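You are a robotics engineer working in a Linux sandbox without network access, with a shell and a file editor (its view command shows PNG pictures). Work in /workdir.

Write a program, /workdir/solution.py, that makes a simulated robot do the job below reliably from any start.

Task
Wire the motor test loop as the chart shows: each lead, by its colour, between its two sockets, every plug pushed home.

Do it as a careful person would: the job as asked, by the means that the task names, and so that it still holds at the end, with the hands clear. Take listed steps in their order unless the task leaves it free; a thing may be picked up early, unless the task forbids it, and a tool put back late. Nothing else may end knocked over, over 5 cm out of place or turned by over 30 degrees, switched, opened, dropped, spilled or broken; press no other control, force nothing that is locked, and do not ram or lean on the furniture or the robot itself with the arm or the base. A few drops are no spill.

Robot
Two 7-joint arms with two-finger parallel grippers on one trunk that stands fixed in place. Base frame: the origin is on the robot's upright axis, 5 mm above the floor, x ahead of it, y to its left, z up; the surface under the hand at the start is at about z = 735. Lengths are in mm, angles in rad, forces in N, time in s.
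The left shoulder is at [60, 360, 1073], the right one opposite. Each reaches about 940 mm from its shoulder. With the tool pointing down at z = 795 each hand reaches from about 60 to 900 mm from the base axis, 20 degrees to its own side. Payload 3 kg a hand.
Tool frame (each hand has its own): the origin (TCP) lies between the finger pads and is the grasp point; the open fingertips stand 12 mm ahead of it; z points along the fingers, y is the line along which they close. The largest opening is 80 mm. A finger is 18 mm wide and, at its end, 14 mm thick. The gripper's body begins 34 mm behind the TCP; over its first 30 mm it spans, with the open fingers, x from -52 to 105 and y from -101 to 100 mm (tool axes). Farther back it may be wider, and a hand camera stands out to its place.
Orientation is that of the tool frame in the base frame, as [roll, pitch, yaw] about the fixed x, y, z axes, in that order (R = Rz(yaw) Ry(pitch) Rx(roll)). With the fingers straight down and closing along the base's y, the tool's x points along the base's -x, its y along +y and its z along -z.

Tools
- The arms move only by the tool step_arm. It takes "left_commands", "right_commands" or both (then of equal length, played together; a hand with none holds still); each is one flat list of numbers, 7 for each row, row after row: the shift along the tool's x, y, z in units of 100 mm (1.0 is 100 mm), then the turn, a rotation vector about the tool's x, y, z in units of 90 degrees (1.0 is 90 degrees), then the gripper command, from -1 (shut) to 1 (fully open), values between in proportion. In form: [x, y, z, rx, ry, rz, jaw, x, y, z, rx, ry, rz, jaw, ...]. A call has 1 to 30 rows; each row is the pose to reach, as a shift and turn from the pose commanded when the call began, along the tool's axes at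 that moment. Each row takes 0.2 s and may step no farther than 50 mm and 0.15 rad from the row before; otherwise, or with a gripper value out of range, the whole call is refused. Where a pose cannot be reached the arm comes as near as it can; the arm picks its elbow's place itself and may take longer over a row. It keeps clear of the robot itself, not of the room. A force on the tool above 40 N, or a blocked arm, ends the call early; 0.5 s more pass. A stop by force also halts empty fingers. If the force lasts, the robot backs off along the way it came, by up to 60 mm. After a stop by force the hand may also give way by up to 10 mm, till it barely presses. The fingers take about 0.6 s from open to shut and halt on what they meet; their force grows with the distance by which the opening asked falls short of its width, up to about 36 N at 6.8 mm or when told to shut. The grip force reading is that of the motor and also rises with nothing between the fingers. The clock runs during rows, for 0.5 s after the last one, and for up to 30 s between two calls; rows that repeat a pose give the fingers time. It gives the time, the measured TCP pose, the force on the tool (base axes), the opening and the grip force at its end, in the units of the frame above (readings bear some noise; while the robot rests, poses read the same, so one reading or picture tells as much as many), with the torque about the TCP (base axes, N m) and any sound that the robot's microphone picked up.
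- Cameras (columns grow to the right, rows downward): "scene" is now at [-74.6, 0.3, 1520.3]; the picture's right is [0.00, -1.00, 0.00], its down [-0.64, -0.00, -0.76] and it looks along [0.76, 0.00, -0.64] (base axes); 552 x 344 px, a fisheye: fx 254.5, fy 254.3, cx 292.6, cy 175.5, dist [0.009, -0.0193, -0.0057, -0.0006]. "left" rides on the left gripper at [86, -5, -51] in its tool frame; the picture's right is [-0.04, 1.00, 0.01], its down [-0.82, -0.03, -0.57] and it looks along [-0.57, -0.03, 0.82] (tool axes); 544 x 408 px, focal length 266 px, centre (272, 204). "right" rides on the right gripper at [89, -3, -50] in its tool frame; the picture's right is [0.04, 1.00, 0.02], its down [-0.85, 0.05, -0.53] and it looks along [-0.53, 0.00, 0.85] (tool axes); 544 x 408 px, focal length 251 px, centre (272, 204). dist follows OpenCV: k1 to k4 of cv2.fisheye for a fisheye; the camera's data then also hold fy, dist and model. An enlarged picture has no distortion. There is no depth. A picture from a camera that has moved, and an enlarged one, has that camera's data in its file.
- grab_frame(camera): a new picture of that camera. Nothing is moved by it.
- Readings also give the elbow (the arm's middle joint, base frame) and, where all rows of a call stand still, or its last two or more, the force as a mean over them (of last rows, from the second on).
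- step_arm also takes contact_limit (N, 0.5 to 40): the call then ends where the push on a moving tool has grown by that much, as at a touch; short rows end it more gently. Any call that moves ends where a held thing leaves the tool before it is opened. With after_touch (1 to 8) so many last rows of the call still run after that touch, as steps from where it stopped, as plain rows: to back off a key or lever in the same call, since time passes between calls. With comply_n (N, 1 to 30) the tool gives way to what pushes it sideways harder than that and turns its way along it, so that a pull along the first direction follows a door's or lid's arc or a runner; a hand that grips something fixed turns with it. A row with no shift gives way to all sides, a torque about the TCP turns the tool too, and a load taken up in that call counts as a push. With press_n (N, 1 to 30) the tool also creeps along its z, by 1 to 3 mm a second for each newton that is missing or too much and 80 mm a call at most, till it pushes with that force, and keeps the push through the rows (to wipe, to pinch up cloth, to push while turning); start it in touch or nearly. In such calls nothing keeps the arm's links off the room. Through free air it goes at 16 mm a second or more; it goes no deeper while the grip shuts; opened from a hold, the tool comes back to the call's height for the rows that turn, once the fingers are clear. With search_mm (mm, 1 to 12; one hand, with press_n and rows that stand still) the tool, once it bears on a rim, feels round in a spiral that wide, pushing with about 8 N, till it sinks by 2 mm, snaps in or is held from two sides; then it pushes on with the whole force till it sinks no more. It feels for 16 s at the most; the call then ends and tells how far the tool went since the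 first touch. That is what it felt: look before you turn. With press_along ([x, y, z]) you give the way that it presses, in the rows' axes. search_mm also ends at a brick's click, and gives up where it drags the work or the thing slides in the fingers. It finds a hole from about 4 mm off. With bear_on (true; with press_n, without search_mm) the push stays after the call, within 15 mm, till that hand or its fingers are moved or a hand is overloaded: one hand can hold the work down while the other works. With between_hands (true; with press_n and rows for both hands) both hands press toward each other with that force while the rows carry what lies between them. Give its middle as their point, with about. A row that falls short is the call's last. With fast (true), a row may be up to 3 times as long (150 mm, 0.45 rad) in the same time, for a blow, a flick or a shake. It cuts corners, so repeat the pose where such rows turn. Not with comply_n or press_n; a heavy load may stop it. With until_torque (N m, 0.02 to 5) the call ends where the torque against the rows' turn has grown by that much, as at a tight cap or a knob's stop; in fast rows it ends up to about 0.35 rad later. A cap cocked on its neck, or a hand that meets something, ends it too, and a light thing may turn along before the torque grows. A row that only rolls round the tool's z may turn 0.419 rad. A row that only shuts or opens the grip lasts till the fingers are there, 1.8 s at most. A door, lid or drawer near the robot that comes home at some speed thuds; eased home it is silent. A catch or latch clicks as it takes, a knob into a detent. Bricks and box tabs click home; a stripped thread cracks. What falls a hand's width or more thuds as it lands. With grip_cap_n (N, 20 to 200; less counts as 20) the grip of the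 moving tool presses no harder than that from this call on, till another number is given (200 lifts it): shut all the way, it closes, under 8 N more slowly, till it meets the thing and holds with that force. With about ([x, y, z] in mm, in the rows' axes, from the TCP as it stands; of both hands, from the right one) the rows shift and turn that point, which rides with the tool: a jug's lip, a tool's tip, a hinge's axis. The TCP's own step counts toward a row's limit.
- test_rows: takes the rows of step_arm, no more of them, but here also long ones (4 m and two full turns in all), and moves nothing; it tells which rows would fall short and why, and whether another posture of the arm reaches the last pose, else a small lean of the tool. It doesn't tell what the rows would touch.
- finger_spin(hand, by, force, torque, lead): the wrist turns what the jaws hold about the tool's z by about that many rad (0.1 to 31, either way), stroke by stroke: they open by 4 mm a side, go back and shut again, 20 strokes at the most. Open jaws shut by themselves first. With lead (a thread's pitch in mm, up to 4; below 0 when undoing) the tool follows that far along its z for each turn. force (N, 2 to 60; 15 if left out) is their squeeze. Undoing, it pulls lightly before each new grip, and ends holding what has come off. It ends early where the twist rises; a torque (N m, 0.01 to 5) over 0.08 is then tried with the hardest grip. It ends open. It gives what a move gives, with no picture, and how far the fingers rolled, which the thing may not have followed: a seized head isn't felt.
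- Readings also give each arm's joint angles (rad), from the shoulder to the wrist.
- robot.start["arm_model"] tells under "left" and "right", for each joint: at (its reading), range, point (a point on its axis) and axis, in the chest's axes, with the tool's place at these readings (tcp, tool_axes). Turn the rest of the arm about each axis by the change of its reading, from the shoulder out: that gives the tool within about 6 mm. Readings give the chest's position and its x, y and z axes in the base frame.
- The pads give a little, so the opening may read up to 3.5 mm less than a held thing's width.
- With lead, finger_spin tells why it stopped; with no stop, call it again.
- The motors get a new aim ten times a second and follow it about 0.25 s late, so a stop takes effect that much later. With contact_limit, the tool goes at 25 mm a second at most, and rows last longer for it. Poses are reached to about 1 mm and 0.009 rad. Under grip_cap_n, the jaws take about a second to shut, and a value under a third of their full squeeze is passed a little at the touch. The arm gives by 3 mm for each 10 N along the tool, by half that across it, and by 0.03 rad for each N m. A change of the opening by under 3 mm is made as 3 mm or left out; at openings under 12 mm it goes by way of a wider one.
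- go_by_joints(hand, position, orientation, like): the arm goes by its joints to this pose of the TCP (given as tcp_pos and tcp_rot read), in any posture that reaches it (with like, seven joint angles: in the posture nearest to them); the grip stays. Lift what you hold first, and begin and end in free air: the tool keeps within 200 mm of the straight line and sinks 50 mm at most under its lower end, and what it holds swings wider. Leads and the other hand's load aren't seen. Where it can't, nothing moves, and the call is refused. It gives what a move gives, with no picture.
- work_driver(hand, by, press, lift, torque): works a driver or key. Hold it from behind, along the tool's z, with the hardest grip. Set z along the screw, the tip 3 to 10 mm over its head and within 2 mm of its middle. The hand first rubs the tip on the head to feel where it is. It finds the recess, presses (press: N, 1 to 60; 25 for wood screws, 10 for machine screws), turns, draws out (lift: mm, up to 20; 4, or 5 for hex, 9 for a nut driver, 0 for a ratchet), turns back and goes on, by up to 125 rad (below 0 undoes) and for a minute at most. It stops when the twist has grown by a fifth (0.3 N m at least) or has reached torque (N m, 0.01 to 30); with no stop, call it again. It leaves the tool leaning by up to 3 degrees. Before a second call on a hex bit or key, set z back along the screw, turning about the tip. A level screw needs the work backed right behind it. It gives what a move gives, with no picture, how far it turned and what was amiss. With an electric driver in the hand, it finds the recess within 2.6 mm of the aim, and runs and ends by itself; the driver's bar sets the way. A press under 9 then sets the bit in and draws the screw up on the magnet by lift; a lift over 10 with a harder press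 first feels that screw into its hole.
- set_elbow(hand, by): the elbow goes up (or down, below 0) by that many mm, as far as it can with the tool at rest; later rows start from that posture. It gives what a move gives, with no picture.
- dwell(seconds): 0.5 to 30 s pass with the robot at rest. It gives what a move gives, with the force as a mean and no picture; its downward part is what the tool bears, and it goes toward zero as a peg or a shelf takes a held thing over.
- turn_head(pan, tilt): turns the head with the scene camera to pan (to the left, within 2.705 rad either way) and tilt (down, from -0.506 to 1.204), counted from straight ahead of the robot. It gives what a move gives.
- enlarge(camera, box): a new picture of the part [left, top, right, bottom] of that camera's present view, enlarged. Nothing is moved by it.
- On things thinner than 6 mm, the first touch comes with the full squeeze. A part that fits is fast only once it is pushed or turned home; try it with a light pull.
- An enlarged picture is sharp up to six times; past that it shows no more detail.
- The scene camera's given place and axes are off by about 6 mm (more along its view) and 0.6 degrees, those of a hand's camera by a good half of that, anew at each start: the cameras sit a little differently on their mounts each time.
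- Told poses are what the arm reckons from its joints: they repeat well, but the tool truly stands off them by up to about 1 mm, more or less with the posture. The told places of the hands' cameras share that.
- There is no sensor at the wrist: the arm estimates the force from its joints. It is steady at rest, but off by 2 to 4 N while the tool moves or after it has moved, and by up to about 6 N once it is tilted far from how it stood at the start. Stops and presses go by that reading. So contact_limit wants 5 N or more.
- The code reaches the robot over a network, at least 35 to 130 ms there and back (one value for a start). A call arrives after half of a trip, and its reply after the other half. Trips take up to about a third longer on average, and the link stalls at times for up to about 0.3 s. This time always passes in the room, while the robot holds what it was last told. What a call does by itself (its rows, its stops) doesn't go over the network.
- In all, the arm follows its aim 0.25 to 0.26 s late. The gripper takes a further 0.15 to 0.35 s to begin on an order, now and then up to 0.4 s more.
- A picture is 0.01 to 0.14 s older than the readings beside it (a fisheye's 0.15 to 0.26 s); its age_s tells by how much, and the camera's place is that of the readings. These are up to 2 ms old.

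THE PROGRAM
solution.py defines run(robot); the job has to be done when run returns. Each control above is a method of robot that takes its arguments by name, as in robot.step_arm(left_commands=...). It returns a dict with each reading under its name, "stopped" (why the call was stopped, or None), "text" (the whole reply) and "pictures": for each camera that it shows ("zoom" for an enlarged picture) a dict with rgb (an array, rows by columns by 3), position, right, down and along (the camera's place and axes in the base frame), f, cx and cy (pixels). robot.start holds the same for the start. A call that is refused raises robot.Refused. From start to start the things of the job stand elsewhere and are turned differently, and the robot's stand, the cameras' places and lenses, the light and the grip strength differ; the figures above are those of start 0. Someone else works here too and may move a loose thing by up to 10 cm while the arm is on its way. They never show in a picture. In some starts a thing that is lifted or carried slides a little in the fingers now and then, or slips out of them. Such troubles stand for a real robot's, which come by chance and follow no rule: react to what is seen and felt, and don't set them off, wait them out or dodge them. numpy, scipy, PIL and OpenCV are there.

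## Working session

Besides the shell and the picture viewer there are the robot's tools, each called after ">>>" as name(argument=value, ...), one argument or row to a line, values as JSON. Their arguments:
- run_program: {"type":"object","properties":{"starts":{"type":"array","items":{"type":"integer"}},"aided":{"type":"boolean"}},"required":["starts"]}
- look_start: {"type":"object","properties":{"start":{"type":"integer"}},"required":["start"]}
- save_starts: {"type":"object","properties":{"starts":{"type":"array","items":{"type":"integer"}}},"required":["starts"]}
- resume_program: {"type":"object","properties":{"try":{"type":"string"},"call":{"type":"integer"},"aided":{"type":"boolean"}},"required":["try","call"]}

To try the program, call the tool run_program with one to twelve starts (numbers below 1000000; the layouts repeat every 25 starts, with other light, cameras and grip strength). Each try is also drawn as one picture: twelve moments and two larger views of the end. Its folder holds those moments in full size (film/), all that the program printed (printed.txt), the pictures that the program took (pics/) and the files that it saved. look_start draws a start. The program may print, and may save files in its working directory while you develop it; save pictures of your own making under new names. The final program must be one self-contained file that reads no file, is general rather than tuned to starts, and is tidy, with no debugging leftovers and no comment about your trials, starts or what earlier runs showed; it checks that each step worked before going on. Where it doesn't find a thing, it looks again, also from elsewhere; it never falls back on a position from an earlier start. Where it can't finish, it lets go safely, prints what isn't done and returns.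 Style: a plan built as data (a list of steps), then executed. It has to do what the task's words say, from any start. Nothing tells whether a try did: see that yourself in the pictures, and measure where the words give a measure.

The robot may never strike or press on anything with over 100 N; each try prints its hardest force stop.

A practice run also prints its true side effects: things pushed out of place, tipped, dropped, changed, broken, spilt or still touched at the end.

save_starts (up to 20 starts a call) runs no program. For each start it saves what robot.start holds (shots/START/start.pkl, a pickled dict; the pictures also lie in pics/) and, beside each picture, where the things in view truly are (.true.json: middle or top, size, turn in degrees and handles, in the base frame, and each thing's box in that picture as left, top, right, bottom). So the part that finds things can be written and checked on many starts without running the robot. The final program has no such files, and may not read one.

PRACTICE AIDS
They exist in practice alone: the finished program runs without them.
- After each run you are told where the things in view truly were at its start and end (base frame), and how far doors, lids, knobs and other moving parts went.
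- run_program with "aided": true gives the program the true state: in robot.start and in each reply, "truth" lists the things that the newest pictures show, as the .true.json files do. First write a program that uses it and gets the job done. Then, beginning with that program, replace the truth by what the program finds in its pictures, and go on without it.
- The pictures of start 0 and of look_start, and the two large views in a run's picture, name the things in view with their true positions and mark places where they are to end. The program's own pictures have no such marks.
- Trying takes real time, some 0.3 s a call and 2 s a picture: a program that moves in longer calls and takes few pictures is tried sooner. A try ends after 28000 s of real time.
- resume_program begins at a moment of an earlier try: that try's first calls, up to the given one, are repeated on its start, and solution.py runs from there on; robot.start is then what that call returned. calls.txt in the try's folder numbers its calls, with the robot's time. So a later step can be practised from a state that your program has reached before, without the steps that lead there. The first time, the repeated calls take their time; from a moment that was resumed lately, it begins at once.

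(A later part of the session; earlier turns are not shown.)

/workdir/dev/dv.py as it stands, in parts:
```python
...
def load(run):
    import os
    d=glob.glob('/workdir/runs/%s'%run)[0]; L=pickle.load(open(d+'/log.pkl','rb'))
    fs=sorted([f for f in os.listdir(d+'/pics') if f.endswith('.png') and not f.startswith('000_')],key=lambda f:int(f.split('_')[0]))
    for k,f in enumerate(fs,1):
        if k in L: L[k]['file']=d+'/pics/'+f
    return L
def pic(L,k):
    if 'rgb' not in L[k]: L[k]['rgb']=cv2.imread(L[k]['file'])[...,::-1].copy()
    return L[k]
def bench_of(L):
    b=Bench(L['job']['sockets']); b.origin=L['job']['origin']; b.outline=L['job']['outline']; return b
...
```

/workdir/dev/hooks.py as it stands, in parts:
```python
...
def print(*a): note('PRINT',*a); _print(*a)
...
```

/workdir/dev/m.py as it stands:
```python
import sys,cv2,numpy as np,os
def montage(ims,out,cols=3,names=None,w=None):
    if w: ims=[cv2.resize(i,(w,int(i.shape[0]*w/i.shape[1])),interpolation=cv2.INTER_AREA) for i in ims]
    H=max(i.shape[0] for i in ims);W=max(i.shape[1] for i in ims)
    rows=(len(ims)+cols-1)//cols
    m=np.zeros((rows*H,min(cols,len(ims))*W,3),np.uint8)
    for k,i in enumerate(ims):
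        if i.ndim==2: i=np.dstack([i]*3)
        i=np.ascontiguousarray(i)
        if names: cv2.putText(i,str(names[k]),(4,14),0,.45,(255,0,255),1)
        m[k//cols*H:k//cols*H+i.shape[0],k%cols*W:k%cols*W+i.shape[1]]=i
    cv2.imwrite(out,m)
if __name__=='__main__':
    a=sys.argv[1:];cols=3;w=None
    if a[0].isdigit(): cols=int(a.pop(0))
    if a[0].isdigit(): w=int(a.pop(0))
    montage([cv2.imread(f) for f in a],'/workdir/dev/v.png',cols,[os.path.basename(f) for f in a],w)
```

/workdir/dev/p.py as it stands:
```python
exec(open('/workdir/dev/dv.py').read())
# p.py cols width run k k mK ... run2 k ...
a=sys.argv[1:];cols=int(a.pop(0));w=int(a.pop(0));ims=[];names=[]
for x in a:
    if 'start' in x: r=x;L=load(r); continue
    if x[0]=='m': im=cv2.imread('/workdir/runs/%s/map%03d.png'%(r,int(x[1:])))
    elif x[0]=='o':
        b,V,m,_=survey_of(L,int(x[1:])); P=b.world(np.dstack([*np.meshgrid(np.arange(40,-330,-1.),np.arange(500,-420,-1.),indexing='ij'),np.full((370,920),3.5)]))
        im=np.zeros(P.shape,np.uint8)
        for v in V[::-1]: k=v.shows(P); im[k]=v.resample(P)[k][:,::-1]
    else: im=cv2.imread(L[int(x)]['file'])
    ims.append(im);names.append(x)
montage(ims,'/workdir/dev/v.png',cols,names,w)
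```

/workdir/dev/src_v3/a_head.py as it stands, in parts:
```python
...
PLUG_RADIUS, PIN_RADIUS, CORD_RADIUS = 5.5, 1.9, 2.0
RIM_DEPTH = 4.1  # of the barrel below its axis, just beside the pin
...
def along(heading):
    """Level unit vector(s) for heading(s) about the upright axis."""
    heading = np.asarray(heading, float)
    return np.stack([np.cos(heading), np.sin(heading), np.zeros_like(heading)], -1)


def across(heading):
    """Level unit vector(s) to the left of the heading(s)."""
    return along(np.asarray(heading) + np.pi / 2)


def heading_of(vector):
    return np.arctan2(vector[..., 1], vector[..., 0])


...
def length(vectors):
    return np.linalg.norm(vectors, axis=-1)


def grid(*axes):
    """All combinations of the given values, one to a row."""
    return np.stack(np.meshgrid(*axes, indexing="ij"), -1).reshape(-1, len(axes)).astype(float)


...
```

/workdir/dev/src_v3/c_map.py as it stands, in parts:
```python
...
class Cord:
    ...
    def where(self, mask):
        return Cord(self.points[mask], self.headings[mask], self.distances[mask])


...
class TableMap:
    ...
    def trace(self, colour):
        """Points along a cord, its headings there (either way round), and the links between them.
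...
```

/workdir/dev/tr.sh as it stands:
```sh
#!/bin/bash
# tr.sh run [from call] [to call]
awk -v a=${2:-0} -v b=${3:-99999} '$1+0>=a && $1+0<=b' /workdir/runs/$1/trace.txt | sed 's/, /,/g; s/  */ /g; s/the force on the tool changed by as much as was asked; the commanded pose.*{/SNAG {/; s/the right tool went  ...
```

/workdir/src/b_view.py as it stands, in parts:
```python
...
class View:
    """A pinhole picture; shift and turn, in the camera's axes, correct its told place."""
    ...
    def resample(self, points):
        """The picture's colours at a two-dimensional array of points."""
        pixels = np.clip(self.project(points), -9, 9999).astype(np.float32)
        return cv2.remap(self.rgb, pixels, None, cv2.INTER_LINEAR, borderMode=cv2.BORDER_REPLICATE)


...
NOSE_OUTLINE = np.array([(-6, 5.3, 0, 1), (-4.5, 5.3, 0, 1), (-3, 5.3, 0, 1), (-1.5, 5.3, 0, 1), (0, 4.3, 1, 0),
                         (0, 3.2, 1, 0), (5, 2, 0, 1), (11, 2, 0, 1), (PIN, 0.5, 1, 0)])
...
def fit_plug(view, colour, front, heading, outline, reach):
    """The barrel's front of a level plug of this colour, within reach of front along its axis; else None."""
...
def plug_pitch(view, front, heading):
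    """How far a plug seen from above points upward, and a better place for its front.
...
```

>>> run_program(
  starts=[59,60,61,62,63,64,65,66],
  aided=true,
)

```text
start 59: the program ran to its end; ended at 911 s after 527 calls; force stops 0; side effects: none; picture: runs/039_start59/film.png
truly, at the start (base frame, mm): red test lead middle [695.0, 247.0, 739.0]; red plug middle [652.0, 483.0, 741.0], turned -173.0 degrees; red plug middle [818.0, 67.0, 742.0], turned 70.0 degrees; yellow test lead middle [507.0, 155.0, 738.0]; yellow plug middle [522.0, 387.0, 741.0], turned -14.0 degrees; yellow plug middle [595.0, -59.0, 741.0], turned -145.0 degrees; green test lead middle [671.0, 225.0, 739.0]; green plug middle [604.0, 436.0, 741.0], turned 13.0 degrees; green plug middle [743.0, 29.0, 741.0], turned 165.0 degrees; blue test lead middle [665.0, 34.0, 738.0]; blue plug middle [564.0, 242.0, 741.0], turned 32.0 degrees; blue plug middle [691.0, -199.0, 741.0], turned 117.0 degrees; black test lead middle [702.0, 131.0, 740.0]; black plug middle [694.0, 370.0, 741.0], turned 178.0 degrees; black plug middle [740.0, -101.0, 741.0], turned -14.0 degrees; orange fuse link middle [571.0, 569.0, 748.0], turned -73.0 degrees
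truly, at the end (base frame, mm): red test lead middle [624.0, 245.0, 747.0]; red plug middle [740.0, 235.0, 768.0], turned -80.0 degrees; red plug middle [720.0, 364.0, 768.0], turned -90.0 degrees; yellow test lead middle [655.0, 113.0, 750.0]; yellow plug middle [781.0, -21.0, 768.0], turned -113.0 degrees; green test lead middle [669.0, -54.0, 747.0]; green plug middle [774.0, 23.0, 768.0], turned -80.0 degrees; green plug middle [802.0, -150.0, 768.0], turned 104.0 degrees; blue test lead middle [661.0, -20.0, 748.0]; blue plug middle [795.0, -106.0, 768.0], turned 113.0 degrees; black test lead middle [625.0, 261.0, 751.0]; black plug middle [713.0, 408.0, 768.0], turned 97.0 degrees; orange fuse link middle [571.0, 569.0, 748.0], turned -73.0 degrees; brown spares box left lid wing middle [678.0, -570.0, 737.0], turned to 0.0 degrees (shut 90.0, open 0.0); cream outlet module middle [589.0, 695.0, 753.0], turned -131.0 degrees; red indicator module middle [664.0, 670.0, 752.0], turned -60.0 degrees
truly, parts that move: brown spares box left lid wing turns from 90 (shut) to 0 (open) degrees: 0 at the start, 0 to 0 on the way, 0 at the end; brown spares box lid flap turns from 90 (shut) to 0 (open) degrees: 0 at the start, 0 to 0 on the way, 0 at the end; brown spares box left back ear turns from 90 (shut) to 0 (open) degrees: 0 at the start, 0 to 0 on the way, 0 at the end; brown spares box lid turns from 90 (shut) to 0 (open) degrees: 0 at the start, 0 to 0 on the way, 0 at the end; brown spares box right lid wing turns from 90 (shut) to 0 (open) degrees: 0 at the start, 0 to 0 on the way, 0 at the end
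black lead: the fingers do not hold it (they are 0.3 mm apart); trying again
black lead: the fingers do not hold it (they are 24.8 mm apart); trying again
All leads are connected.

start 60: the program ran to its end; ended at 860 s after 487 calls; force stops 0; side effects: none; picture: runs/039_start60/film.png
truly, at the start (base frame, mm): red test lead middle [680.0, 160.0, 746.0]; red plug middle [567.0, 356.0, 749.0], turned -156.0 degrees; red plug middle [636.0, -50.0, 749.0], turned 139.0 degrees; yellow test lead middle [572.0, -30.0, 747.0]; yellow plug middle [596.0, 209.0, 749.0], turned 153.0 degrees; yellow plug middle [523.0, -260.0, 749.0], turned -35.0 degrees; green test lead middle [722.0, 151.0, 747.0]; green plug middle [640.0, 354.0, 749.0], turned -137.0 degrees; green plug middle [753.0, -59.0, 749.0], turned 30.0 degrees; blue test lead middle [549.0, -29.0, 746.0]; blue plug middle [536.0, 204.0, 749.0], turned -2.0 degrees; blue plug middle [596.0, -259.0, 749.0], turned -166.0 degrees; black test lead middle [755.0, -24.0, 746.0]; black plug middle [765.0, 219.0, 749.0], turned 177.0 degrees; black plug middle [725.0, -261.0, 749.0], turned -21.0 degrees; orange fuse link middle [662.0, 464.0, 757.0], turned -63.0 degrees
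truly, at the end (base frame, mm): red test lead middle [642.0, 192.0, 760.0]; red plug middle [768.0, 135.0, 777.0], turned -87.0 degrees; red plug middle [765.0, 266.0, 777.0], turned -93.0 degrees; yellow test lead middle [667.0, 24.0, 758.0]; yellow plug middle [767.0, 182.0, 777.0], turned -86.0 degrees; yellow plug middle [774.0, -124.0, 777.0], turned 92.0 degrees; green test lead middle [666.0, -200.0, 763.0]; green plug middle [773.0, -78.0, 777.0], turned 90.0 degrees; green plug middle [777.0, -254.0, 777.0], turned 92.0 degrees; blue test lead middle [654.0, -88.0, 759.0]; blue plug middle [771.0, 6.0, 777.0], turned -88.0 degrees; blue plug middle [776.0, -207.0, 777.0], turned -90.0 degrees; black test lead middle [659.0, 182.0, 764.0]; black plug middle [764.0, 312.0, 777.0], turned -87.0 degrees; black plug middle [770.0, 53.0, 777.0], turned 93.0 degrees; orange fuse link middle [662.0, 464.0, 757.0], turned -63.0 degrees
truly, parts that move: brown spares box lid flap turns from 90 (shut) to 0 (open) degrees: 0 at the start, 0 to 0 on the way, 0 at the end
All leads are connected.

start 61: the program ran to its end; ended at 948 s after 542 calls; force stops 0; side effects: none; picture: runs/039_start61/film.png
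truly, at the start (base frame, mm): red test lead middle [685.0, -2.0, 751.0]; red plug middle [692.0, 223.0, 754.0], turned -143.0 degrees; red plug middle [646.0, -229.0, 754.0], turned 158.0 degrees; yellow test lead middle [527.0, -90.0, 751.0]; yellow plug middle [530.0, 141.0, 754.0], turned 12.0 degrees; yellow plug middle [558.0, -321.0, 754.0], turned -177.0 degrees; green test lead middle [750.0, -34.0, 751.0]; green plug middle [781.0, 198.0, 754.0], turned 28.0 degrees; green plug middle [705.0, -269.0, 757.0], turned 111.0 degrees; blue test lead middle [561.0, -51.0, 751.0]; blue plug middle [641.0, 162.0, 754.0], turned -35.0 degrees; blue plug middle [624.0, -258.0, 754.0], turned -137.0 degrees; black test lead middle [708.0, -124.0, 751.0]; black plug middle [748.0, 111.0, 754.0], turned 168.0 degrees; black plug middle [710.0, -337.0, 754.0], turned -24.0 degrees
truly, at the end (base frame, mm): red test lead middle [674.0, 105.0, 762.0]; red plug middle [789.0, 39.0, 782.0], turned -95.0 degrees; red plug middle [804.0, 168.0, 782.0], turned -101.0 degrees; yellow test lead middle [673.0, -59.0, 762.0]; yellow plug middle [794.0, 86.0, 782.0], turned -96.0 degrees; yellow plug middle [760.0, -219.0, 782.0], turned -98.0 degrees; green test lead middle [661.0, -199.0, 761.0]; green plug middle [745.0, -348.0, 782.0], turned -95.0 degrees; green plug middle [765.0, -173.0, 782.0], turned -98.0 degrees; blue test lead middle [647.0, -174.0, 761.0]; blue plug middle [751.0, -302.0, 782.0], turned 63.0 degrees; blue plug middle [774.0, -90.0, 782.0], turned -113.0 degrees; black test lead middle [690.0, 84.0, 765.0]; black plug middle [809.0, 215.0, 782.0], turned -94.0 degrees; black plug middle [780.0, -43.0, 782.0], turned 83.0 degrees; black dimmer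 knob middle [722.0, 487.0, 757.0], turned -55.0 degrees
truly, parts that move: brown spares box lid flap turns from 90 (shut) to 0 (open) degrees: 0 at the start, 0 to 0 on the way, 0 at the end; brown spares box left lid wing turns from 90 (shut) to 0 (open) degrees: 0 at the start, 0 to 0 on the way, 0 at the end; brown spares box lid turns from 90 (shut) to 0 (open) degrees: 0 at the start, 0 to 0 on the way, 0 at the end
All leads are connected.

start 62: the program ran to its end; ended at 919 s after 553 calls; force stops 0; side effects: none; picture: runs/039_start62/film.png
truly, at the start (base frame, mm): red test lead middle [681.0, 69.0, 744.0]; red plug middle [698.0, 278.0, 747.0], turned 26.0 degrees; red plug middle [664.0, -152.0, 747.0], turned -154.0 degrees; yellow test lead middle [504.0, -35.0, 743.0]; yellow plug middle [594.0, 185.0, 747.0], turned -28.0 degrees; yellow plug middle [528.0, -242.0, 747.0], turned -119.0 degrees; green test lead middle [765.0, 80.0, 744.0]; green plug middle [789.0, 322.0, 747.0], turned -3.0 degrees; green plug middle [737.0, -163.0, 747.0], turned 172.0 degrees; blue test lead middle [618.0, -10.0, 744.0]; blue plug middle [630.0, 233.0, 747.0], turned -1.0 degrees; blue plug middle [605.0, -254.0, 747.0], turned 2.0 degrees; black test lead middle [728.0, -4.0, 744.0]; black plug middle [775.0, 235.0, 747.0], turned 164.0 degrees; black plug middle [684.0, -241.0, 747.0], turned -16.0 degrees; black dimmer knob middle [703.0, 460.0, 750.0], turned -52.0 degrees
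truly, at the end (base frame, mm): red test lead middle [682.0, 115.0, 759.0]; red plug middle [783.0, 83.0, 774.0], turned -94.0 degrees; red plug middle [792.0, 213.0, 774.0], turned -94.0 degrees; yellow test lead middle [671.0, -15.0, 755.0]; yellow plug middle [786.0, 129.0, 774.0], turned -94.0 degrees; yellow plug middle [764.0, -176.0, 774.0], turned -94.0 degrees; green test lead middle [641.0, -205.0, 754.0]; green plug middle [755.0, -306.0, 774.0], turned -92.0 degrees; green plug middle [767.0, -130.0, 774.0], turned -94.0 degrees; blue test lead middle [649.0, -132.0, 755.0]; blue plug middle [758.0, -260.0, 774.0], turned -89.0 degrees; blue plug middle [773.0, -47.0, 774.0], turned -95.0 degrees; black test lead middle [679.0, 145.0, 753.0]; black plug middle [796.0, 259.0, 774.0], turned -93.0 degrees; black plug middle [777.0, 0.0, 774.0], turned -95.0 degrees; black dimmer knob middle [703.0, 460.0, 750.0], turned -52.0 degrees
truly, parts that move: brown spares box lid flap turns from 90 (shut) to 0 (open) degrees: 0 at the start, 0 to 0 on the way, 0 at the end; brown spares box left lid wing turns from 90 (shut) to 0 (open) degrees: 0 at the start, 0 to 0 on the way, 0 at the end
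red lead: it does not lie where it was seen; trying again
All leads are connected.

start 63: the program ran to its end; ended at 791 s after 447 calls; force stops 0; side effects: none; picture: runs/039_start63/film.png
truly, at the start (base frame, mm): red test lead middle [626.0, 238.0, 751.0]; red plug middle [581.0, 458.0, 754.0], turned -131.0 degrees; red plug middle [668.0, 11.0, 754.0], turned -144.0 degrees; yellow test lead middle [567.0, 250.0, 753.0]; yellow plug middle [517.0, 468.0, 754.0], turned -26.0 degrees; yellow plug middle [575.0, 40.0, 754.0], turned -53.0 degrees; green test lead middle [679.0, 229.0, 751.0]; green plug middle [661.0, 468.0, 754.0], turned -11.0 degrees; green plug middle [762.0, 2.0, 754.0], turned -7.0 degrees; blue test lead middle [604.0, 101.0, 751.0]; blue plug middle [608.0, 331.0, 754.0], turned -22.0 degrees; blue plug middle [639.0, -134.0, 754.0], turned -171.0 degrees; black test lead middle [727.0, 80.0, 751.0]; black plug middle [695.0, 305.0, 754.0], turned 36.0 degrees; black plug middle [696.0, -155.0, 754.0], turned -171.0 degrees; orange fuse link middle [646.0, 580.0, 761.0], turned -136.0 degrees
truly, at the end (base frame, mm): red test lead middle [613.0, 301.0, 760.0]; red plug middle [746.0, 264.0, 782.0], turned 95.0 degrees; red plug middle [723.0, 392.0, 782.0], turned -84.0 degrees; yellow test lead middle [666.0, 131.0, 762.0]; yellow plug middle [737.0, 310.0, 782.0], turned -79.0 degrees; yellow plug middle [791.0, 8.0, 782.0], turned -86.0 degrees; green test lead middle [682.0, -64.0, 768.0]; green plug middle [783.0, 54.0, 782.0], turned 100.0 degrees; green plug middle [814.0, -120.0, 782.0], turned -81.0 degrees; blue test lead middle [668.0, 18.0, 762.0]; blue plug middle [768.0, 136.0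, 782.0], turned -78.0 degrees; blue plug middle [806.0, -74.0, 782.0], turned -81.0 degrees; black test lead middle [627.0, 296.0, 764.0]; black plug middle [715.0, 438.0, 782.0], turned -80.0 degrees; black plug middle [760.0, 182.0, 782.0], turned -80.0 degrees; orange fuse link middle [646.0, 580.0, 761.0], turned -136.0 degrees
truly, parts that move: brown spares box left lid wing turns from 90 (shut) to 0 (open) degrees: 0 at the start, 0 to 0 on the way, 0 at the end; brown spares box lid flap turns from 90 (shut) to 0 (open) degrees: 0 at the start, 0 to 0 on the way, 0 at the end
All leads are connected.

start 64: the program ran to its end; ended at 1063 s after 669 calls; force stops 0; side effects: none; picture: runs/039_start64/film.png
truly, at the start (base frame, mm): red test lead middle [697.0, -52.0, 747.0]; red plug middle [655.0, 188.0, 750.0], turned 21.0 degrees; red plug middle [738.0, -293.0, 750.0], turned -172.0 degrees; yellow test lead middle [604.0, -37.0, 747.0]; yellow plug middle [556.0, 169.0, 751.0], turned 37.0 degrees; yellow plug middle [608.0, -260.0, 750.0], turned -135.0 degrees; green test lead middle [726.0, 92.0, 748.0]; green plug middle [700.0, 303.0, 750.0], turned -37.0 degrees; green plug middle [749.0, -144.0, 750.0], turned 175.0 degrees; blue test lead middle [552.0, 27.0, 747.0]; blue plug middle [583.0, 256.0, 750.0], turned 11.0 degrees; blue plug middle [507.0, -184.0, 750.0], turned -132.0 degrees; black test lead middle [694.0, -47.0, 748.0]; black plug middle [730.0, 174.0, 750.0], turned 166.0 degrees; black plug middle [668.0, -255.0, 750.0], turned -154.0 degrees
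truly, at the end (base frame, mm): red test lead middle [662.0, 167.0, 762.0]; red plug middle [778.0, 99.0, 778.0], turned -93.0 degrees; red plug middle [785.0, 229.0, 778.0], turned -93.0 degrees; yellow test lead middle [680.0, 18.0, 757.0]; yellow plug middle [763.0, -160.0, 778.0], turned -95.0 degrees; green test lead middle [660.0, -209.0, 760.0]; green plug middle [755.0, -290.0, 778.0], turned -93.0 degrees; green plug middle [765.0, -113.0, 778.0], turned 87.0 degrees; blue test lead middle [644.0, -121.0, 758.0]; blue plug middle [770.0, -31.0, 778.0], turned -92.0 degrees; blue plug middle [758.0, -243.0, 778.0], turned -95.0 degrees; black test lead middle [677.0, 171.0, 757.0]; black plug middle [788.0, 276.0, 778.0], turned -91.0 degrees; black plug middle [773.0, 16.0, 778.0], turned -94.0 degrees; black dimmer knob middle [707.0, 490.0, 753.0], turned -102.0 degrees; brown spares box lid flap middle [653.0, -591.0, 746.0], turned to 0.0 degrees (shut 90.0, open 0.0)
truly, parts that move: brown spares box lid flap turns from 90 (shut) to 0 (open) degrees: 0 at the start, 0 to 0 on the way, 0 at the end; brown spares box left lid wing turns from 90 (shut) to 0 (open) degrees: 0 at the start, 0 to 0 on the way, 0 at the end; brown spares box lid turns from 90 (shut) to 0 (open) degrees: 0 at the start, 0 to 0 on the way, 0 at the end; brown spares box right lid wing turns from 90 (shut) to 0 (open) degrees: 0 at the start, 0 to 0 on the way, 0 at the end
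green lead: seen from close by, it cannot be taken there; trying again
green lead: seen from close by, it cannot be taken there; trying again
green lead: seen from close by, it cannot be taken there; trying again
green lead: seen from close by, it cannot be taken there; trying again
green lead: seen from close by, it cannot be taken there; trying again
green lead: seen from close by, it cannot be taken there; trying again
yellow lead: the plug does not sit well in the fingers; trying again
All leads are connected.

start 65: the program ran to its end; ended at 974 s after 570 calls; force stops 0; side effects: none; picture: runs/039_start65/film.png
truly, at the start (base frame, mm): red test lead middle [614.0, 283.0, 748.0]; red plug middle [516.0, 505.0, 750.0], turned -156.0 degrees; red plug middle [666.0, 60.0, 750.0], turned -18.0 degrees; yellow test lead middle [516.0, 301.0, 747.0]; yellow plug middle [429.0, 512.0, 750.0], turned 40.0 degrees; yellow plug middle [526.0, 62.0, 750.0], turned -170.0 degrees; green test lead middle [656.0, 238.0, 748.0]; green plug middle [611.0, 461.0, 750.0], turned 158.0 degrees; green plug middle [725.0, 15.0, 750.0], turned -5.0 degrees; blue test lead middle [638.0, 290.0, 748.0]; blue plug middle [616.0, 516.0, 750.0], turned -143.0 degrees; blue plug middle [617.0, 79.0, 750.0], turned -61.0 degrees; black test lead middle [744.0, 151.0, 747.0]; black plug middle [686.0, 389.0, 750.0], turned -168.0 degrees; black plug middle [805.0, -85.0, 750.0], turned 18.0 degrees; orange fuse link middle [558.0, 623.0, 757.0], turned -47.0 degrees
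truly, at the end (base frame, mm): red test lead middle [584.0, 347.0, 758.0]; red plug middle [717.0, 328.0, 779.0], turned 103.0 degrees; red plug middle [685.0, 454.0, 779.0], turned -77.0 degrees; yellow test lead middle [646.0, 193.0, 759.0]; yellow plug middle [781.0, 76.0, 779.0], turned 87.0 degrees; yellow plug middle [706.0, 374.0, 779.0], turned -79.0 degrees; green test lead middle [669.0, 26.0, 756.0]; green plug middle [813.0, -50.0, 779.0], turned -79.0 degrees; blue test lead middle [661.0, 83.0, 758.0]; blue plug middle [749.0, 202.0, 779.0], turned 104.0 degrees; blue plug middle [801.0, -4.0, 779.0], turned 106.0 degrees; black test lead middle [596.0, 347.0, 758.0]; black plug middle [737.0, 248.0, 779.0], turned -75.0 degrees; black plug middle [674.0, 500.0, 779.0], turned -76.0 degrees; orange fuse link middle [558.0, 623.0, 757.0], turned -47.0 degrees; brown spares box left lid wing middle [730.0, -477.0, 746.0], turned to 0.0 degrees (shut 90.0, open 0.0)
truly, parts that move: brown spares box lid flap turns from 90 (shut) to 0 (open) degrees: 0 at the start, 0 to 0 on the way, 0 at the end; brown spares box left lid wing turns from 90 (shut) to 0 (open) degrees: 0 at the start, 0 to 0 on the way, 0 at the end; brown spares box left back ear turns from 90 (shut) to 0 (open) degrees: 0 at the start, 0 to 0 on the way, 0 at the end; brown spares box lid turns from 90 (shut) to 0 (open) degrees: 0 at the start, 0 to 0 on the way, 0 at the end; brown spares box right lid wing turns from 90 (shut) to 0 (open) degrees: 0 at the start, 0 to 0 on the way, 0 at the end
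yellow lead: the plug does not sit well in the fingers; trying again
All leads are connected.

start 66: the program ran to its end; ended at 944 s after 559 calls; force stops 0; side effects: none; picture: runs/039_start66/film.png
truly, at the start (base frame, mm): red test lead middle [644.0, 32.0, 739.0]; red plug middle [734.0, 232.0, 742.0], turned -163.0 degrees; red plug middle [612.0, -189.0, 742.0], turned -5.0 degrees; yellow test lead middle [591.0, -50.0, 741.0]; yellow plug middle [628.0, 185.0, 742.0], turned 170.0 degrees; yellow plug middle [527.0, -265.0, 742.0], turned -52.0 degrees; green test lead middle [744.0, 42.0, 739.0]; green plug middle [806.0, 268.0, 742.0], turned 27.0 degrees; green plug middle [643.0, -180.0, 742.0], turned 155.0 degrees; blue test lead middle [564.0, -136.0, 739.0]; blue plug middle [566.0, 108.0, 742.0], turned 178.0 degrees; blue plug middle [556.0, -380.0, 742.0], turned 1.0 degrees; black test lead middle [697.0, -88.0, 738.0]; black plug middle [734.0, 154.0, 742.0], turned 168.0 degrees; black plug middle [670.0, -331.0, 742.0], turned -4.0 degrees; orange fuse link middle [756.0, 316.0, 749.0], turned -68.0 degrees
truly, at the end (base frame, mm): red test lead middle [667.0, 60.0, 749.0]; red plug middle [776.0, -27.0, 770.0], turned 79.0 degrees; red plug middle [801.0, 101.0, 770.0], turned 80.0 degrees; yellow test lead middle [655.0, -116.0, 750.0]; yellow plug middle [785.0, 19.0, 770.0], turned 79.0 degrees; yellow plug middle [728.0, -283.0, 770.0], turned 80.0 degrees; green test lead middle [623.0, -265.0, 748.0]; green plug middle [704.0, -411.0, 770.0], turned 78.0 degrees; green plug middle [737.0, -236.0, 770.0], turned -102.0 degrees; blue test lead middle [617.0, -236.0, 748.0]; blue plug middle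 [752.0, -155.0, 770.0], turned -99.0 degrees; blue plug middle [713.0, -364.0, 770.0], turned 81.0 degrees; black test lead middle [675.0, 44.0, 750.0]; black plug middle [809.0, 147.0, 770.0], turned 78.0 degrees; black plug middle [761.0, -109.0, 770.0], turned 82.0 degrees; black dimmer knob middle [758.0, 397.0, 744.0], turned -138.0 degrees
truly, parts that move: brown spares box lid flap turns from 90 (shut) to 0 (open) degrees: 0 at the start, 0 to 0 on the way, 0 at the end; brown spares box left lid wing turns from 90 (shut) to 0 (open) degrees: 0 at the start, 0 to 0 on the way, 0 at the end; brown spares box lid turns from 90 (shut) to 0 (open) degrees: 0 at the start, 0 to 0 on the way, 0 at the end
black lead: the fingers do not hold it (they are 26.4 mm apart); trying again
All leads are connected.
```

```bash
cd /workdir && cat > dev/t23.py <<'E'
# depths of all plugs at the last inspection, and shake-offs
import glob,re,sys,pickle,os
for d in sorted(glob.glob('/workdir/runs/'+sys.argv[1])):
    t=open(d+'/trace.txt').read(); t=t[t.rfind('INSPECT'):]
    P={(int(b)+20)//43:int(a) for a,b in re.findall(r'\[(-?\d+), (-?\d+), \d+, \d+\]',t)}
    L=pickle.load(open(d+'/log.pkl','rb')); sh=[k for k,p in L.items() if isinstance(k,int) and p['file'].endswith(('left.png','right.png'))]
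    print(os.path.basename(d),len(P),min(P.values()),max(P.values()),'finger looks',sh)
E
python3 dev/t23.py '039*'; for r in 59 66; do dev/tr.sh 039_start$r | grep -B4 "PRINT.*trying" | grep -v " == "; done; dev/tr.sh 039_start64 | grep -B3 "PRINT.*close" | grep -v PRINT | cut -c1-150;  for r in 64 65; do dev/tr.sh 039_start$r | grep -B6 "PRINT.*sit well" | grep -v " == \| saw"; done
```

```text
039_start59 10 -10 -10 finger looks [34, 55, 60, 65]
039_start60 10 -11 -10 finger looks [55]
039_start61 10 -11 -10 finger looks [55, 76, 129]
039_start62 10 -11 -10 finger looks [33, 72, 79, 108, 121]
039_start63 10 -11 -10 finger looks [64]
039_start64 10 -11 -10 finger looks [49, 54, 59, 64, 69, 74, 79, 84, 89, 105, 139, 152]
039_start65 10 -11 -10 finger looks [32, 53, 82, 108, 121]
039_start66 10 -12 -11 finger looks [34, 39, 53, 66, 111]
168 260 saw [([-64,-219],-106,0.96),([-36,248],71,0.89)] [[-33,250,5,90],[-61,-220,5,90]]
171 265 do p54 black R at [-65,-143] lead -62 hand -37 tilt 30 op 25 front 91 cost 1.6/5.4 -> lay [-239,-260] -100
177 275 took rise -0.4 op 0.3 grip 35
177 275 PRINT black lead: the fingers do not hold it (they are 0.3 mm apart); trying again
--
216 329 saw [([-55,181],68,0.95),([-236,-257],-138,0.93)] [[-53,183,5,90],[-235,-259,5,90]]
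219 333 do p64 black L at [-54,180] lead 73 hand 21 tilt 44 op 56 front 14 cost 3.8/4.4 -> socket 0 top [-93,180] land [-195,10] -52
225 344 took rise -0.2 op 24.8 grip 35
225 344 PRINT black lead: the fingers do not hold it (they are 24.8 mm apart); trying again
 74 99 saw [([-58,-210],-84,0.98),([-86,276],88,0.98)] [[-86,277,5,90],[-60,-212,5,90]]
 77 104 do p33 black R at [-59,-208] lead -85 hand -33 tilt 44 op 56 front 14 cost 3.8/4.6 -> socket 4 top [-93,-210] land [-125,110] 14
 83 115 took rise -0.0 op 26.4 grip 26
 83 115 PRINT black lead: the fingers do not hold it (they are 26.4 mm apart); trying again
149 231 took rise -0.3 op 1.6 grip 42
165 254 == p52 green L at [-123,257] lead 76 hand 76 tilt 0 op 15 front 52 cost 0.0/3.7 -> lay [-191,380] 100
165 254 saw [([-31,-68],-73,0.96),([-99,281],-8,0.93)] [[-97,282,5,90],[-31,-69,5,90]]
176 263 == p57 green L at [-127,238] lead 81 hand 81 tilt 0 op 15 front 72 cost 0.5/4.2 -> lay [-191,380] 100
176 263 saw [([-31,-68],-73,0.96),([-99,281],-8,0.94)] [[-97,282,5,90],[-31,-69,5,90]]
187 271 == p62 green L at [-123,256] lead 76 hand 76 tilt -15 op 15 front 53 cost 1.2/4.9 -> lay [-191,380] 100
187 271 saw [([-31,-68],-73,0.96),([-99,281],-8,0.94)] [[-97,282,5,90],[-31,-69,5,90]]
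198 280 == p67 green L at [-127,238] lead 80 hand 80 tilt 15 op 15 front 72 cost 1.4/5.2 -> lay [-191,380] 100
198 280 saw [([-31,-68],-73,0.96),([-99,281],-8,0.94)] [[-97,282,5,90],[-31,-69,5,90]]
209 289 == p72 green L at [-123,257] lead 75 hand 75 tilt 15 op 15 front 52 cost 2.0/5.7 -> lay [-191,380] 100
209 289 saw [([-32,-68],-73,0.96),([-99,281],-8,0.93)] [[-97,282,5,90],[-31,-69,5,90]]
220 298 == p77 green L at [-142,314] lead -127 hand 111 tilt 0 op 52 front 69 cost 1.8/5.8 -> lay [-129,-164] -80
220 298 saw [([-32,-68],-72,0.96),([-99,281],-8,0.93)] [[-97,282,5,90],[-31,-69,5,90]]
308 457 seat p97 7 True -0.2 [[-169,-18,5,89],[-11,-154,33,90]]
318 467 do p101 yellow L at [-177,-21] lead 11 hand 11 tilt 30 op 22 front 19 cost 0.0/0.0 -> socket 2
324 476 took rise -0.2 op 9.6 grip 42
329 488 sight p104 tilt 30 -1.7 pitch -17/[0]
329 488 PRINT yellow lead: the plug does not sit well in the fingers; trying again
394 676 sight p104 tilt 19 -1.2 pitch -29/[0]
397 680 took rise -0.1 op 9.6 grip 24
398 680 sight p105 tilt 8 1.7 pitch -42/[0]
400 683 reply 2 (left hand): SNAG {} [0.1,0.3,-1.1] 15.6
401 684 took rise -0.1 op 9.6 grip 24
405 695 sight p107 tilt 30 -0.2 pitch 23/[24]
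405 695 PRINT yellow lead: the plug does not sit well in the fingers; trying again
```

```bash
cd /workdir && python3 dev/p.py 4 380 039_start64 102 104 039_start65 103 105 039_start64 53 m53 78 m78; grep -c "sight p" runs/039*/trace.txt | tr '\n' ' '; grep " sight p" runs/039*/trace.txt | sed 's/runs.039_start//; s/.trace.txt: *[0-9]* *[0-9]* *sight//; s/, /,/g' | tr '\n' ';'
```

```text
runs/039_start59/trace.txt:0 runs/039_start60/trace.txt:0 runs/039_start61/trace.txt:0 runs/039_start62/trace.txt:0 runs/039_start63/trace.txt:0 runs/039_start64/trace.txt:7 runs/039_start65/trace.txt:5 runs/039_start66/trace.txt:1 64 p104 tilt 30 -1.7 pitch -17/[0];64 p110 tilt 30 -1.9 pitch -18/[0];64 p120 tilt 44 0.3 pitch -5/[-9];64 p121 tilt 32 -1.2 pitch -8/[-8];64 p129 tilt 30 -0.1 pitch -15/[-15];64 p130 tilt 22 0.1 pitch -29/[-17];64 p131 tilt 8 2.4 pitch -26/[-17];65 p103 tilt 30 -1.7 pitch -18/[0];65 p104 tilt 19 -1.2 pitch -29/[0];65 p105 tilt 8 1.7 pitch -42/[0];65 p107 tilt 30 -0.2 pitch 23/[24];65 p126 tilt 30 -0.3 pitch -8/[-8];66 p58 tilt 30 -1.8 pitch -4/[-5];
```

View /workdir/dev/v.png

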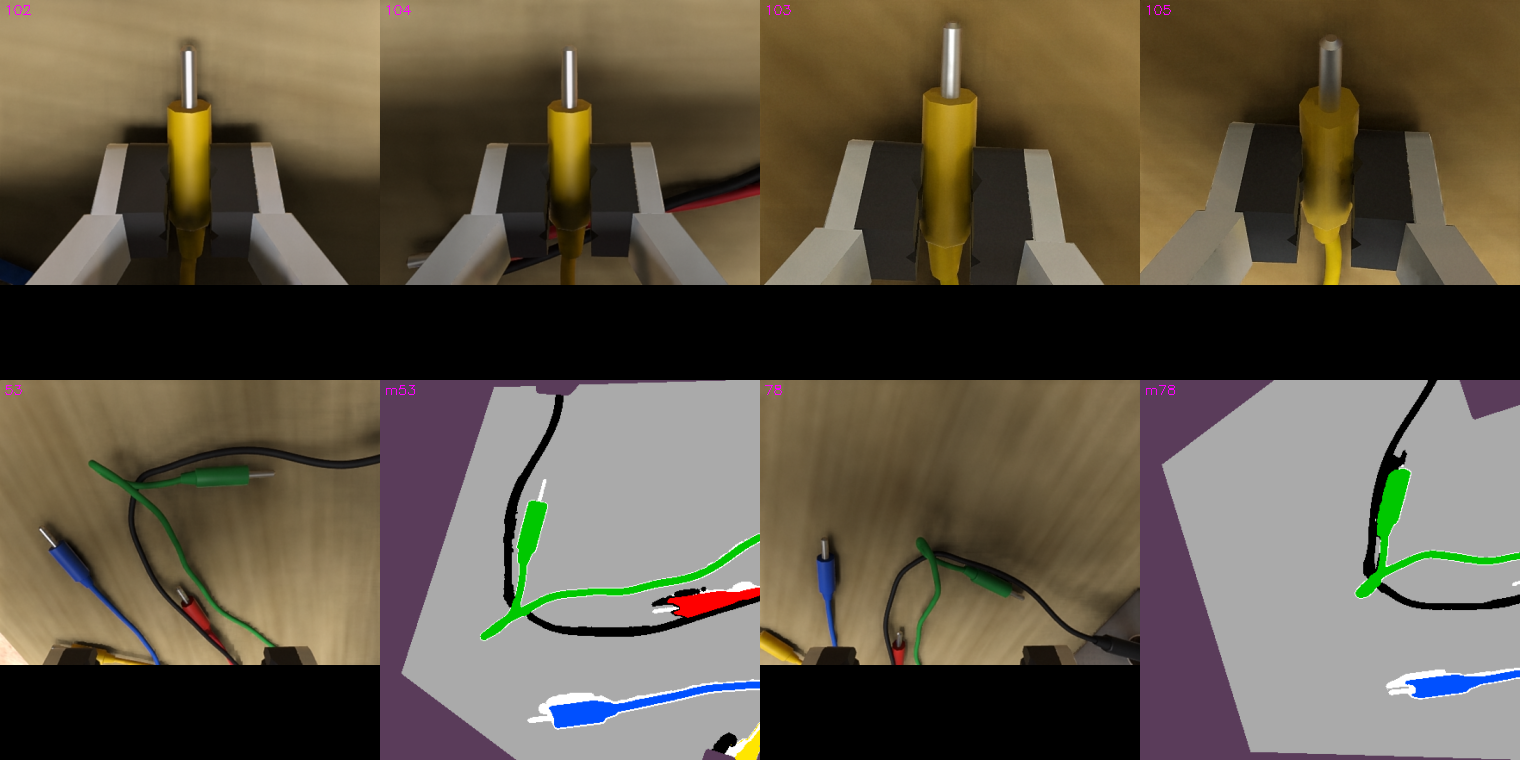

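```bash
cd /workdir && cat > dev/t24.py <<'E'
exec(open('/workdir/dev/dv.py').read())
import os
out=[]
for d in sorted(glob.glob('/workdir/runs/03[12369]*'))+sorted(glob.glob('/workdir/runs/0[4-9]*')):
    r=os.path.basename(d)
    try: L=load(r); b=bench_of(L)
    except Exception: continue
    for k,p in L.items():
        if isinstance(k,int) and 'pose' in p and (p['ctx']=='suit_grip' or p['ctx']=='plug_in'==L[k-1]['ctx']):
            pos,ax=p['pose']; o=min([o for o in p['truth'] or [] if 'plug' in o['name']],key=lambda o:length(o['centre']-pos-ax@[4,0,13]),default=None)
            if not o or length(o['centre']-pos)>22: continue
            h=heading_of(ax[:,1])+np.pi/2; v=View(pic(L,k),p['shift']); del p['rgb']
            f=np.array(o['centre'])+10.5*along(h); c=o['name'].split()[0]
            seen=fit_plug(v,c,f,h,NOSE_OUTLINE,7.5)
            if seen is None: print('none',r,k,c,o['tilt']); continue
            steps=np.arange(-6,8,0.05); lanes=np.arange(-5,5.01,0.2)
            strip=v.resample(seen+(grid(steps,lanes)@[along(h),across(h)]).reshape(len(steps),-1,3))
            out.append(dict(r=r,k=k,c=c,pitch=o['tilt']-90,strip=strip,sight=((v.origin-seen)@along(h),(v.origin-seen)[2]),old=np.degrees(plug_pitch(v,seen,h)[0])))
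pickle.dump(out,open('/tmp/strips.pkl','wb')); print(len(out))
E
python3 dev/t24.py; cat > dev/t25.py <<'E'
exec(open('/workdir/dev/dv.py').read())
D=pickle.load(open('/tmp/strips.pkl','rb')); steps=np.arange(-6,8,0.05); lanes=np.abs(np.arange(-5,5.01,0.2))
D=[d for d in D if d['pitch']>-np.degrees(np.arctan2(*d['sight']))]
def est(d,f=np.sqrt,nm=0,eps=0.03,top=0.8,sig=3,third=0):
    sq=np.arange(0,top,0.005); E=length(ndimage.gaussian_filter1d(f(d['strip']),sig,axis=0,order=1))
    pin=E[:,lanes<0.85].mean(1); rim=E[:,(lanes>2.45)&(lanes<3.35)].mean(1)
    sharp=lambda e: np.maximum(e-nm*ndimage.gaussian_filter1d(e,8),0)+eps*e.max()*(nm>0)
    mid=steps[pin.argmax()]+PIN_RADIUS*sq
    sc=np.prod([np.interp(mid+w*RIM_DEPTH*sq,steps,sharp(rim)) for w in(-1,1)],axis=0)
    if third: sc*=np.interp(mid-5.2*sq,steps,np.minimum(sharp(pin),sharp(rim).max()))**third
    b=sc.argmax(); sl=np.arctan2(d['sight'][0]-mid[b],d['sight'][1])
    return np.degrees(np.arcsin(min(sq[b]*np.cos(sl),1))-sl)
T=np.array([d['pitch'] for d in D]); lg=lambda x:np.log(x+12)
for name,k in dict(old={},log=dict(f=lg),nm=dict(nm=1,eps=.01),nm3=dict(nm=1,eps=.003),nmlog=dict(nm=1,eps=.01,f=lg),nm8=dict(nm=.8,eps=.003),nm8log=dict(nm=.8,eps=.003,f=lg),nm6log=dict(nm=.6,eps=.003,f=lg),th=dict(nm=.8,eps=.003,third=.5)).items():
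    e=np.array([est(d,**k) for d in D])-T; bad=np.abs(e)>5
    print(name,len(e),'bad',bad.sum(),'mean %.1f sd %.1f'%(e[~bad].mean(),e[~bad].std()),[(D[i]['r'][1:3]+'_'+D[i]['r'][9:],D[i]['k'],D[i]['c'][:3],int(T[i]),int(e[i])) for i in np.flatnonzero(bad)][:7] if name in('old','nm8log','nm8') else '')
E
python3 dev/t25.py
```

```text
542
old 530 bad 13 mean -0.1 sd 1.0 [('31_18', 38, 'gre', 23, -38), ('31_18', 39, 'gre', 29, -38), ('33_6', 99, 'yel', -14, -5), ('33_6', 112, 'yel', -14, -6), ('36_50', 91, 'bla', -12, -9), ('39_62', 54, 'bla', 0, -5), ('39_64', 104, 'yel', 0, -17)]
log 530 bad 20 mean -0.1 sd 1.0 
nm 530 bad 15 mean -0.1 sd 1.0 
nm3 530 bad 15 mean -0.1 sd 1.0 
nmlog 530 bad 20 mean -0.1 sd 1.1 
nm8 530 bad 13 mean -0.1 sd 1.0 [('31_18', 38, 'gre', 23, -37), ('31_18', 39, 'gre', 29, -43), ('33_6', 99, 'yel', -14, -5), ('33_6', 112, 'yel', -14, -6), ('36_51', 33, 'bla', 0, 6), ('39_64', 104, 'yel', 0, -16), ('39_64', 110, 'yel', 0, 11)]
nm8log 530 bad 20 mean -0.1 sd 1.1 [('31_13', 94, 'yel', 0, 11), ('31_18', 38, 'gre', 23, -37), ('31_18', 39, 'gre', 29, -43), ('31_18', 124, 'yel', 0, -16), ('31_18', 131, 'yel', 0, -16), ('32_18', 72, 'yel', 0, -16), ('32_18', 79, 'yel', 0, -16)]
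nm6log 530 bad 20 mean -0.1 sd 1.1 
th 530 bad 14 mean -0.1 sd 1.0 
```

```bash
cd /workdir && cat > dev/t25.py <<'E'
exec(open('/workdir/dev/dv.py').read())
A=pickle.load(open('/tmp/strips.pkl','rb')); steps=np.arange(-6,8,0.1); LN=np.arange(-5,5.01,0.2)
def est(d,R=5.1,eps=.3,wide=4.1,pw=0,f=np.sqrt):
    k=((np.abs(LN)<1.3)|((np.abs(LN)>2.3)&(np.abs(LN)<wide)))&(np.arange(len(LN))%2==1); lanes=LN[k]
    S=f(d['strip'][::2,k]).astype(float); S=S-S.mean(0); C=np.concatenate([0*S[:1],S.cumsum(0)]); n=len(S)
    mid,sq=grid(np.arange(-2.5,3.5,.1),np.arange(0,.9,.015)).T[:,:,None]
    rim=np.sqrt(R**2-lanes**2); far=np.where(np.abs(lanes)>PIN_RADIUS,rim,-np.sqrt(np.abs(PIN_RADIUS**2-lanes**2)))
    a,b=[np.clip(np.round((mid+sq*e+6)/.1+.5),1,n-1).astype(int) for e in(-rim,far)]; j=np.arange(len(lanes))
    ex=(C[a,j]**2).sum(-1)/a+((C[b,j]-C[a,j])**2).sum(-1)/np.maximum(b-a,1)+(C[b,j]**2).sum(-1)/(n-b)
    rss=((S**2).sum((0,2))-ex)/n+eps
    i=(np.log(rss) if pw==0 else rss**pw).sum(1).argmin(); m,s=mid[i,0],sq[i,0]; sl=np.arctan2(d['sight'][0]-m,d['sight'][1])
    return np.degrees(np.arcsin(min(s*np.cos(sl),1))-sl),np.degrees(sl)
T=np.array([d['pitch'] for d in A]); vis=np.array([d['pitch']>-np.degrees(np.arctan2(*d['sight'])) for d in A])
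for k in eval(sys.argv[1]):
    P=np.array([est(d,**k) for d in A]); e=P[:,0]-T; m=np.median(e[vis]); bad=(np.abs(e-m)>4)&vis; ok=vis&~bad
    print(k,'bad',bad.sum(),'mean %.1f sd %.1f'%(e[ok].mean(),e[ok].std()),[(A[i]['r'][1:3]+'_'+A[i]['r'][9:],A[i]['k'],A[i]['c'][:3],int(T[i]),int(e[i])) for i in np.flatnonzero(bad)][:6],'hidden',P[~vis].sum(1).round().astype(int).tolist())
E
time python3 dev/t25.py "[{},dict(eps=.03),dict(eps=.1,pw=.5)]"
```

```text
{} bad 40 mean -0.1 sd 1.2 [('31_10', 57, 'bla', 0, 29), ('31_14', 52, 'gre', 4, 13), ('31_18', 39, 'gre', 29, -41), ('36_50', 91, 'bla', -12, 30), ('36_50', 92, 'bla', -12, 9), ('36_50', 100, 'bla', 7, -10)] hidden [3, 2, 6, 2, 2, 6, 6, 3, 6, 6, 11, 15]
{'eps': 0.03} bad 34 mean -0.1 sd 1.2 [('31_14', 52, 'gre', 4, 13), ('36_50', 91, 'bla', -12, 30), ('36_50', 92, 'bla', -12, 9), ('36_50', 100, 'bla', 7, -10), ('36_50', 117, 'gre', -13, 9), ('36_51', 33, 'bla', 0, 4)] hidden [3, 2, 5, 2, 2, 6, 5, 3, 6, 6, 4, 11]
{'eps': 0.1, 'pw': 0.5} bad 47 mean -0.1 sd 1.2 [('31_10', 57, 'bla', 0, 28), ('31_14', 52, 'gre', 4, 13), ('31_18', 39, 'gre', 29, -41), ('36_50', 91, 'bla', -12, 30), ('36_50', 92, 'bla', -12, 9), ('36_50', 100, 'bla', 7, -10)] hidden [3, 2, 6, 2, 2, 6, 6, 3, 6, 6, 11, 15]
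real	0m12.346s
user	0m11.496s
sys	0m1.009s
```

```bash
cd /workdir && cat > dev/t26.py <<'E'
exec(open('/workdir/dev/dv.py').read())
A=pickle.load(open('/tmp/strips.pkl','rb')); lanes=np.abs(np.arange(-5,5.01,0.2)); ims=[];nm=[]
for d in A:
    if d['pitch']>-np.degrees(np.arctan2(*d['sight'])) and abs(d['old']-d['pitch'])>4.5:
        E=length(ndimage.gaussian_filter1d(np.sqrt(d['strip']),3,axis=0,order=1)); im=np.full((280,300,3),255,np.uint8); im[:,:204]=cv2.resize((d['strip']/255)**.6*255,(204,280))[...,::-1]
        for e,c in((E[:,lanes<.85].mean(1),(0,0,255)),(E[:,(lanes>2.45)&(lanes<3.35)].mean(1),(255,0,0))): cv2.polylines(im,[np.c_[205+e*130,np.arange(280)].astype(np.int32)],False,c)
        ims.append(np.ascontiguousarray(im[::-1])); nm.append('%d %d>%d'%(d['k'],d['pitch'],d['old']))
montage(ims,'/workdir/dev/v.png',5,nm,280)
E
python3 dev/t26.py
```

```text
(no output)
```

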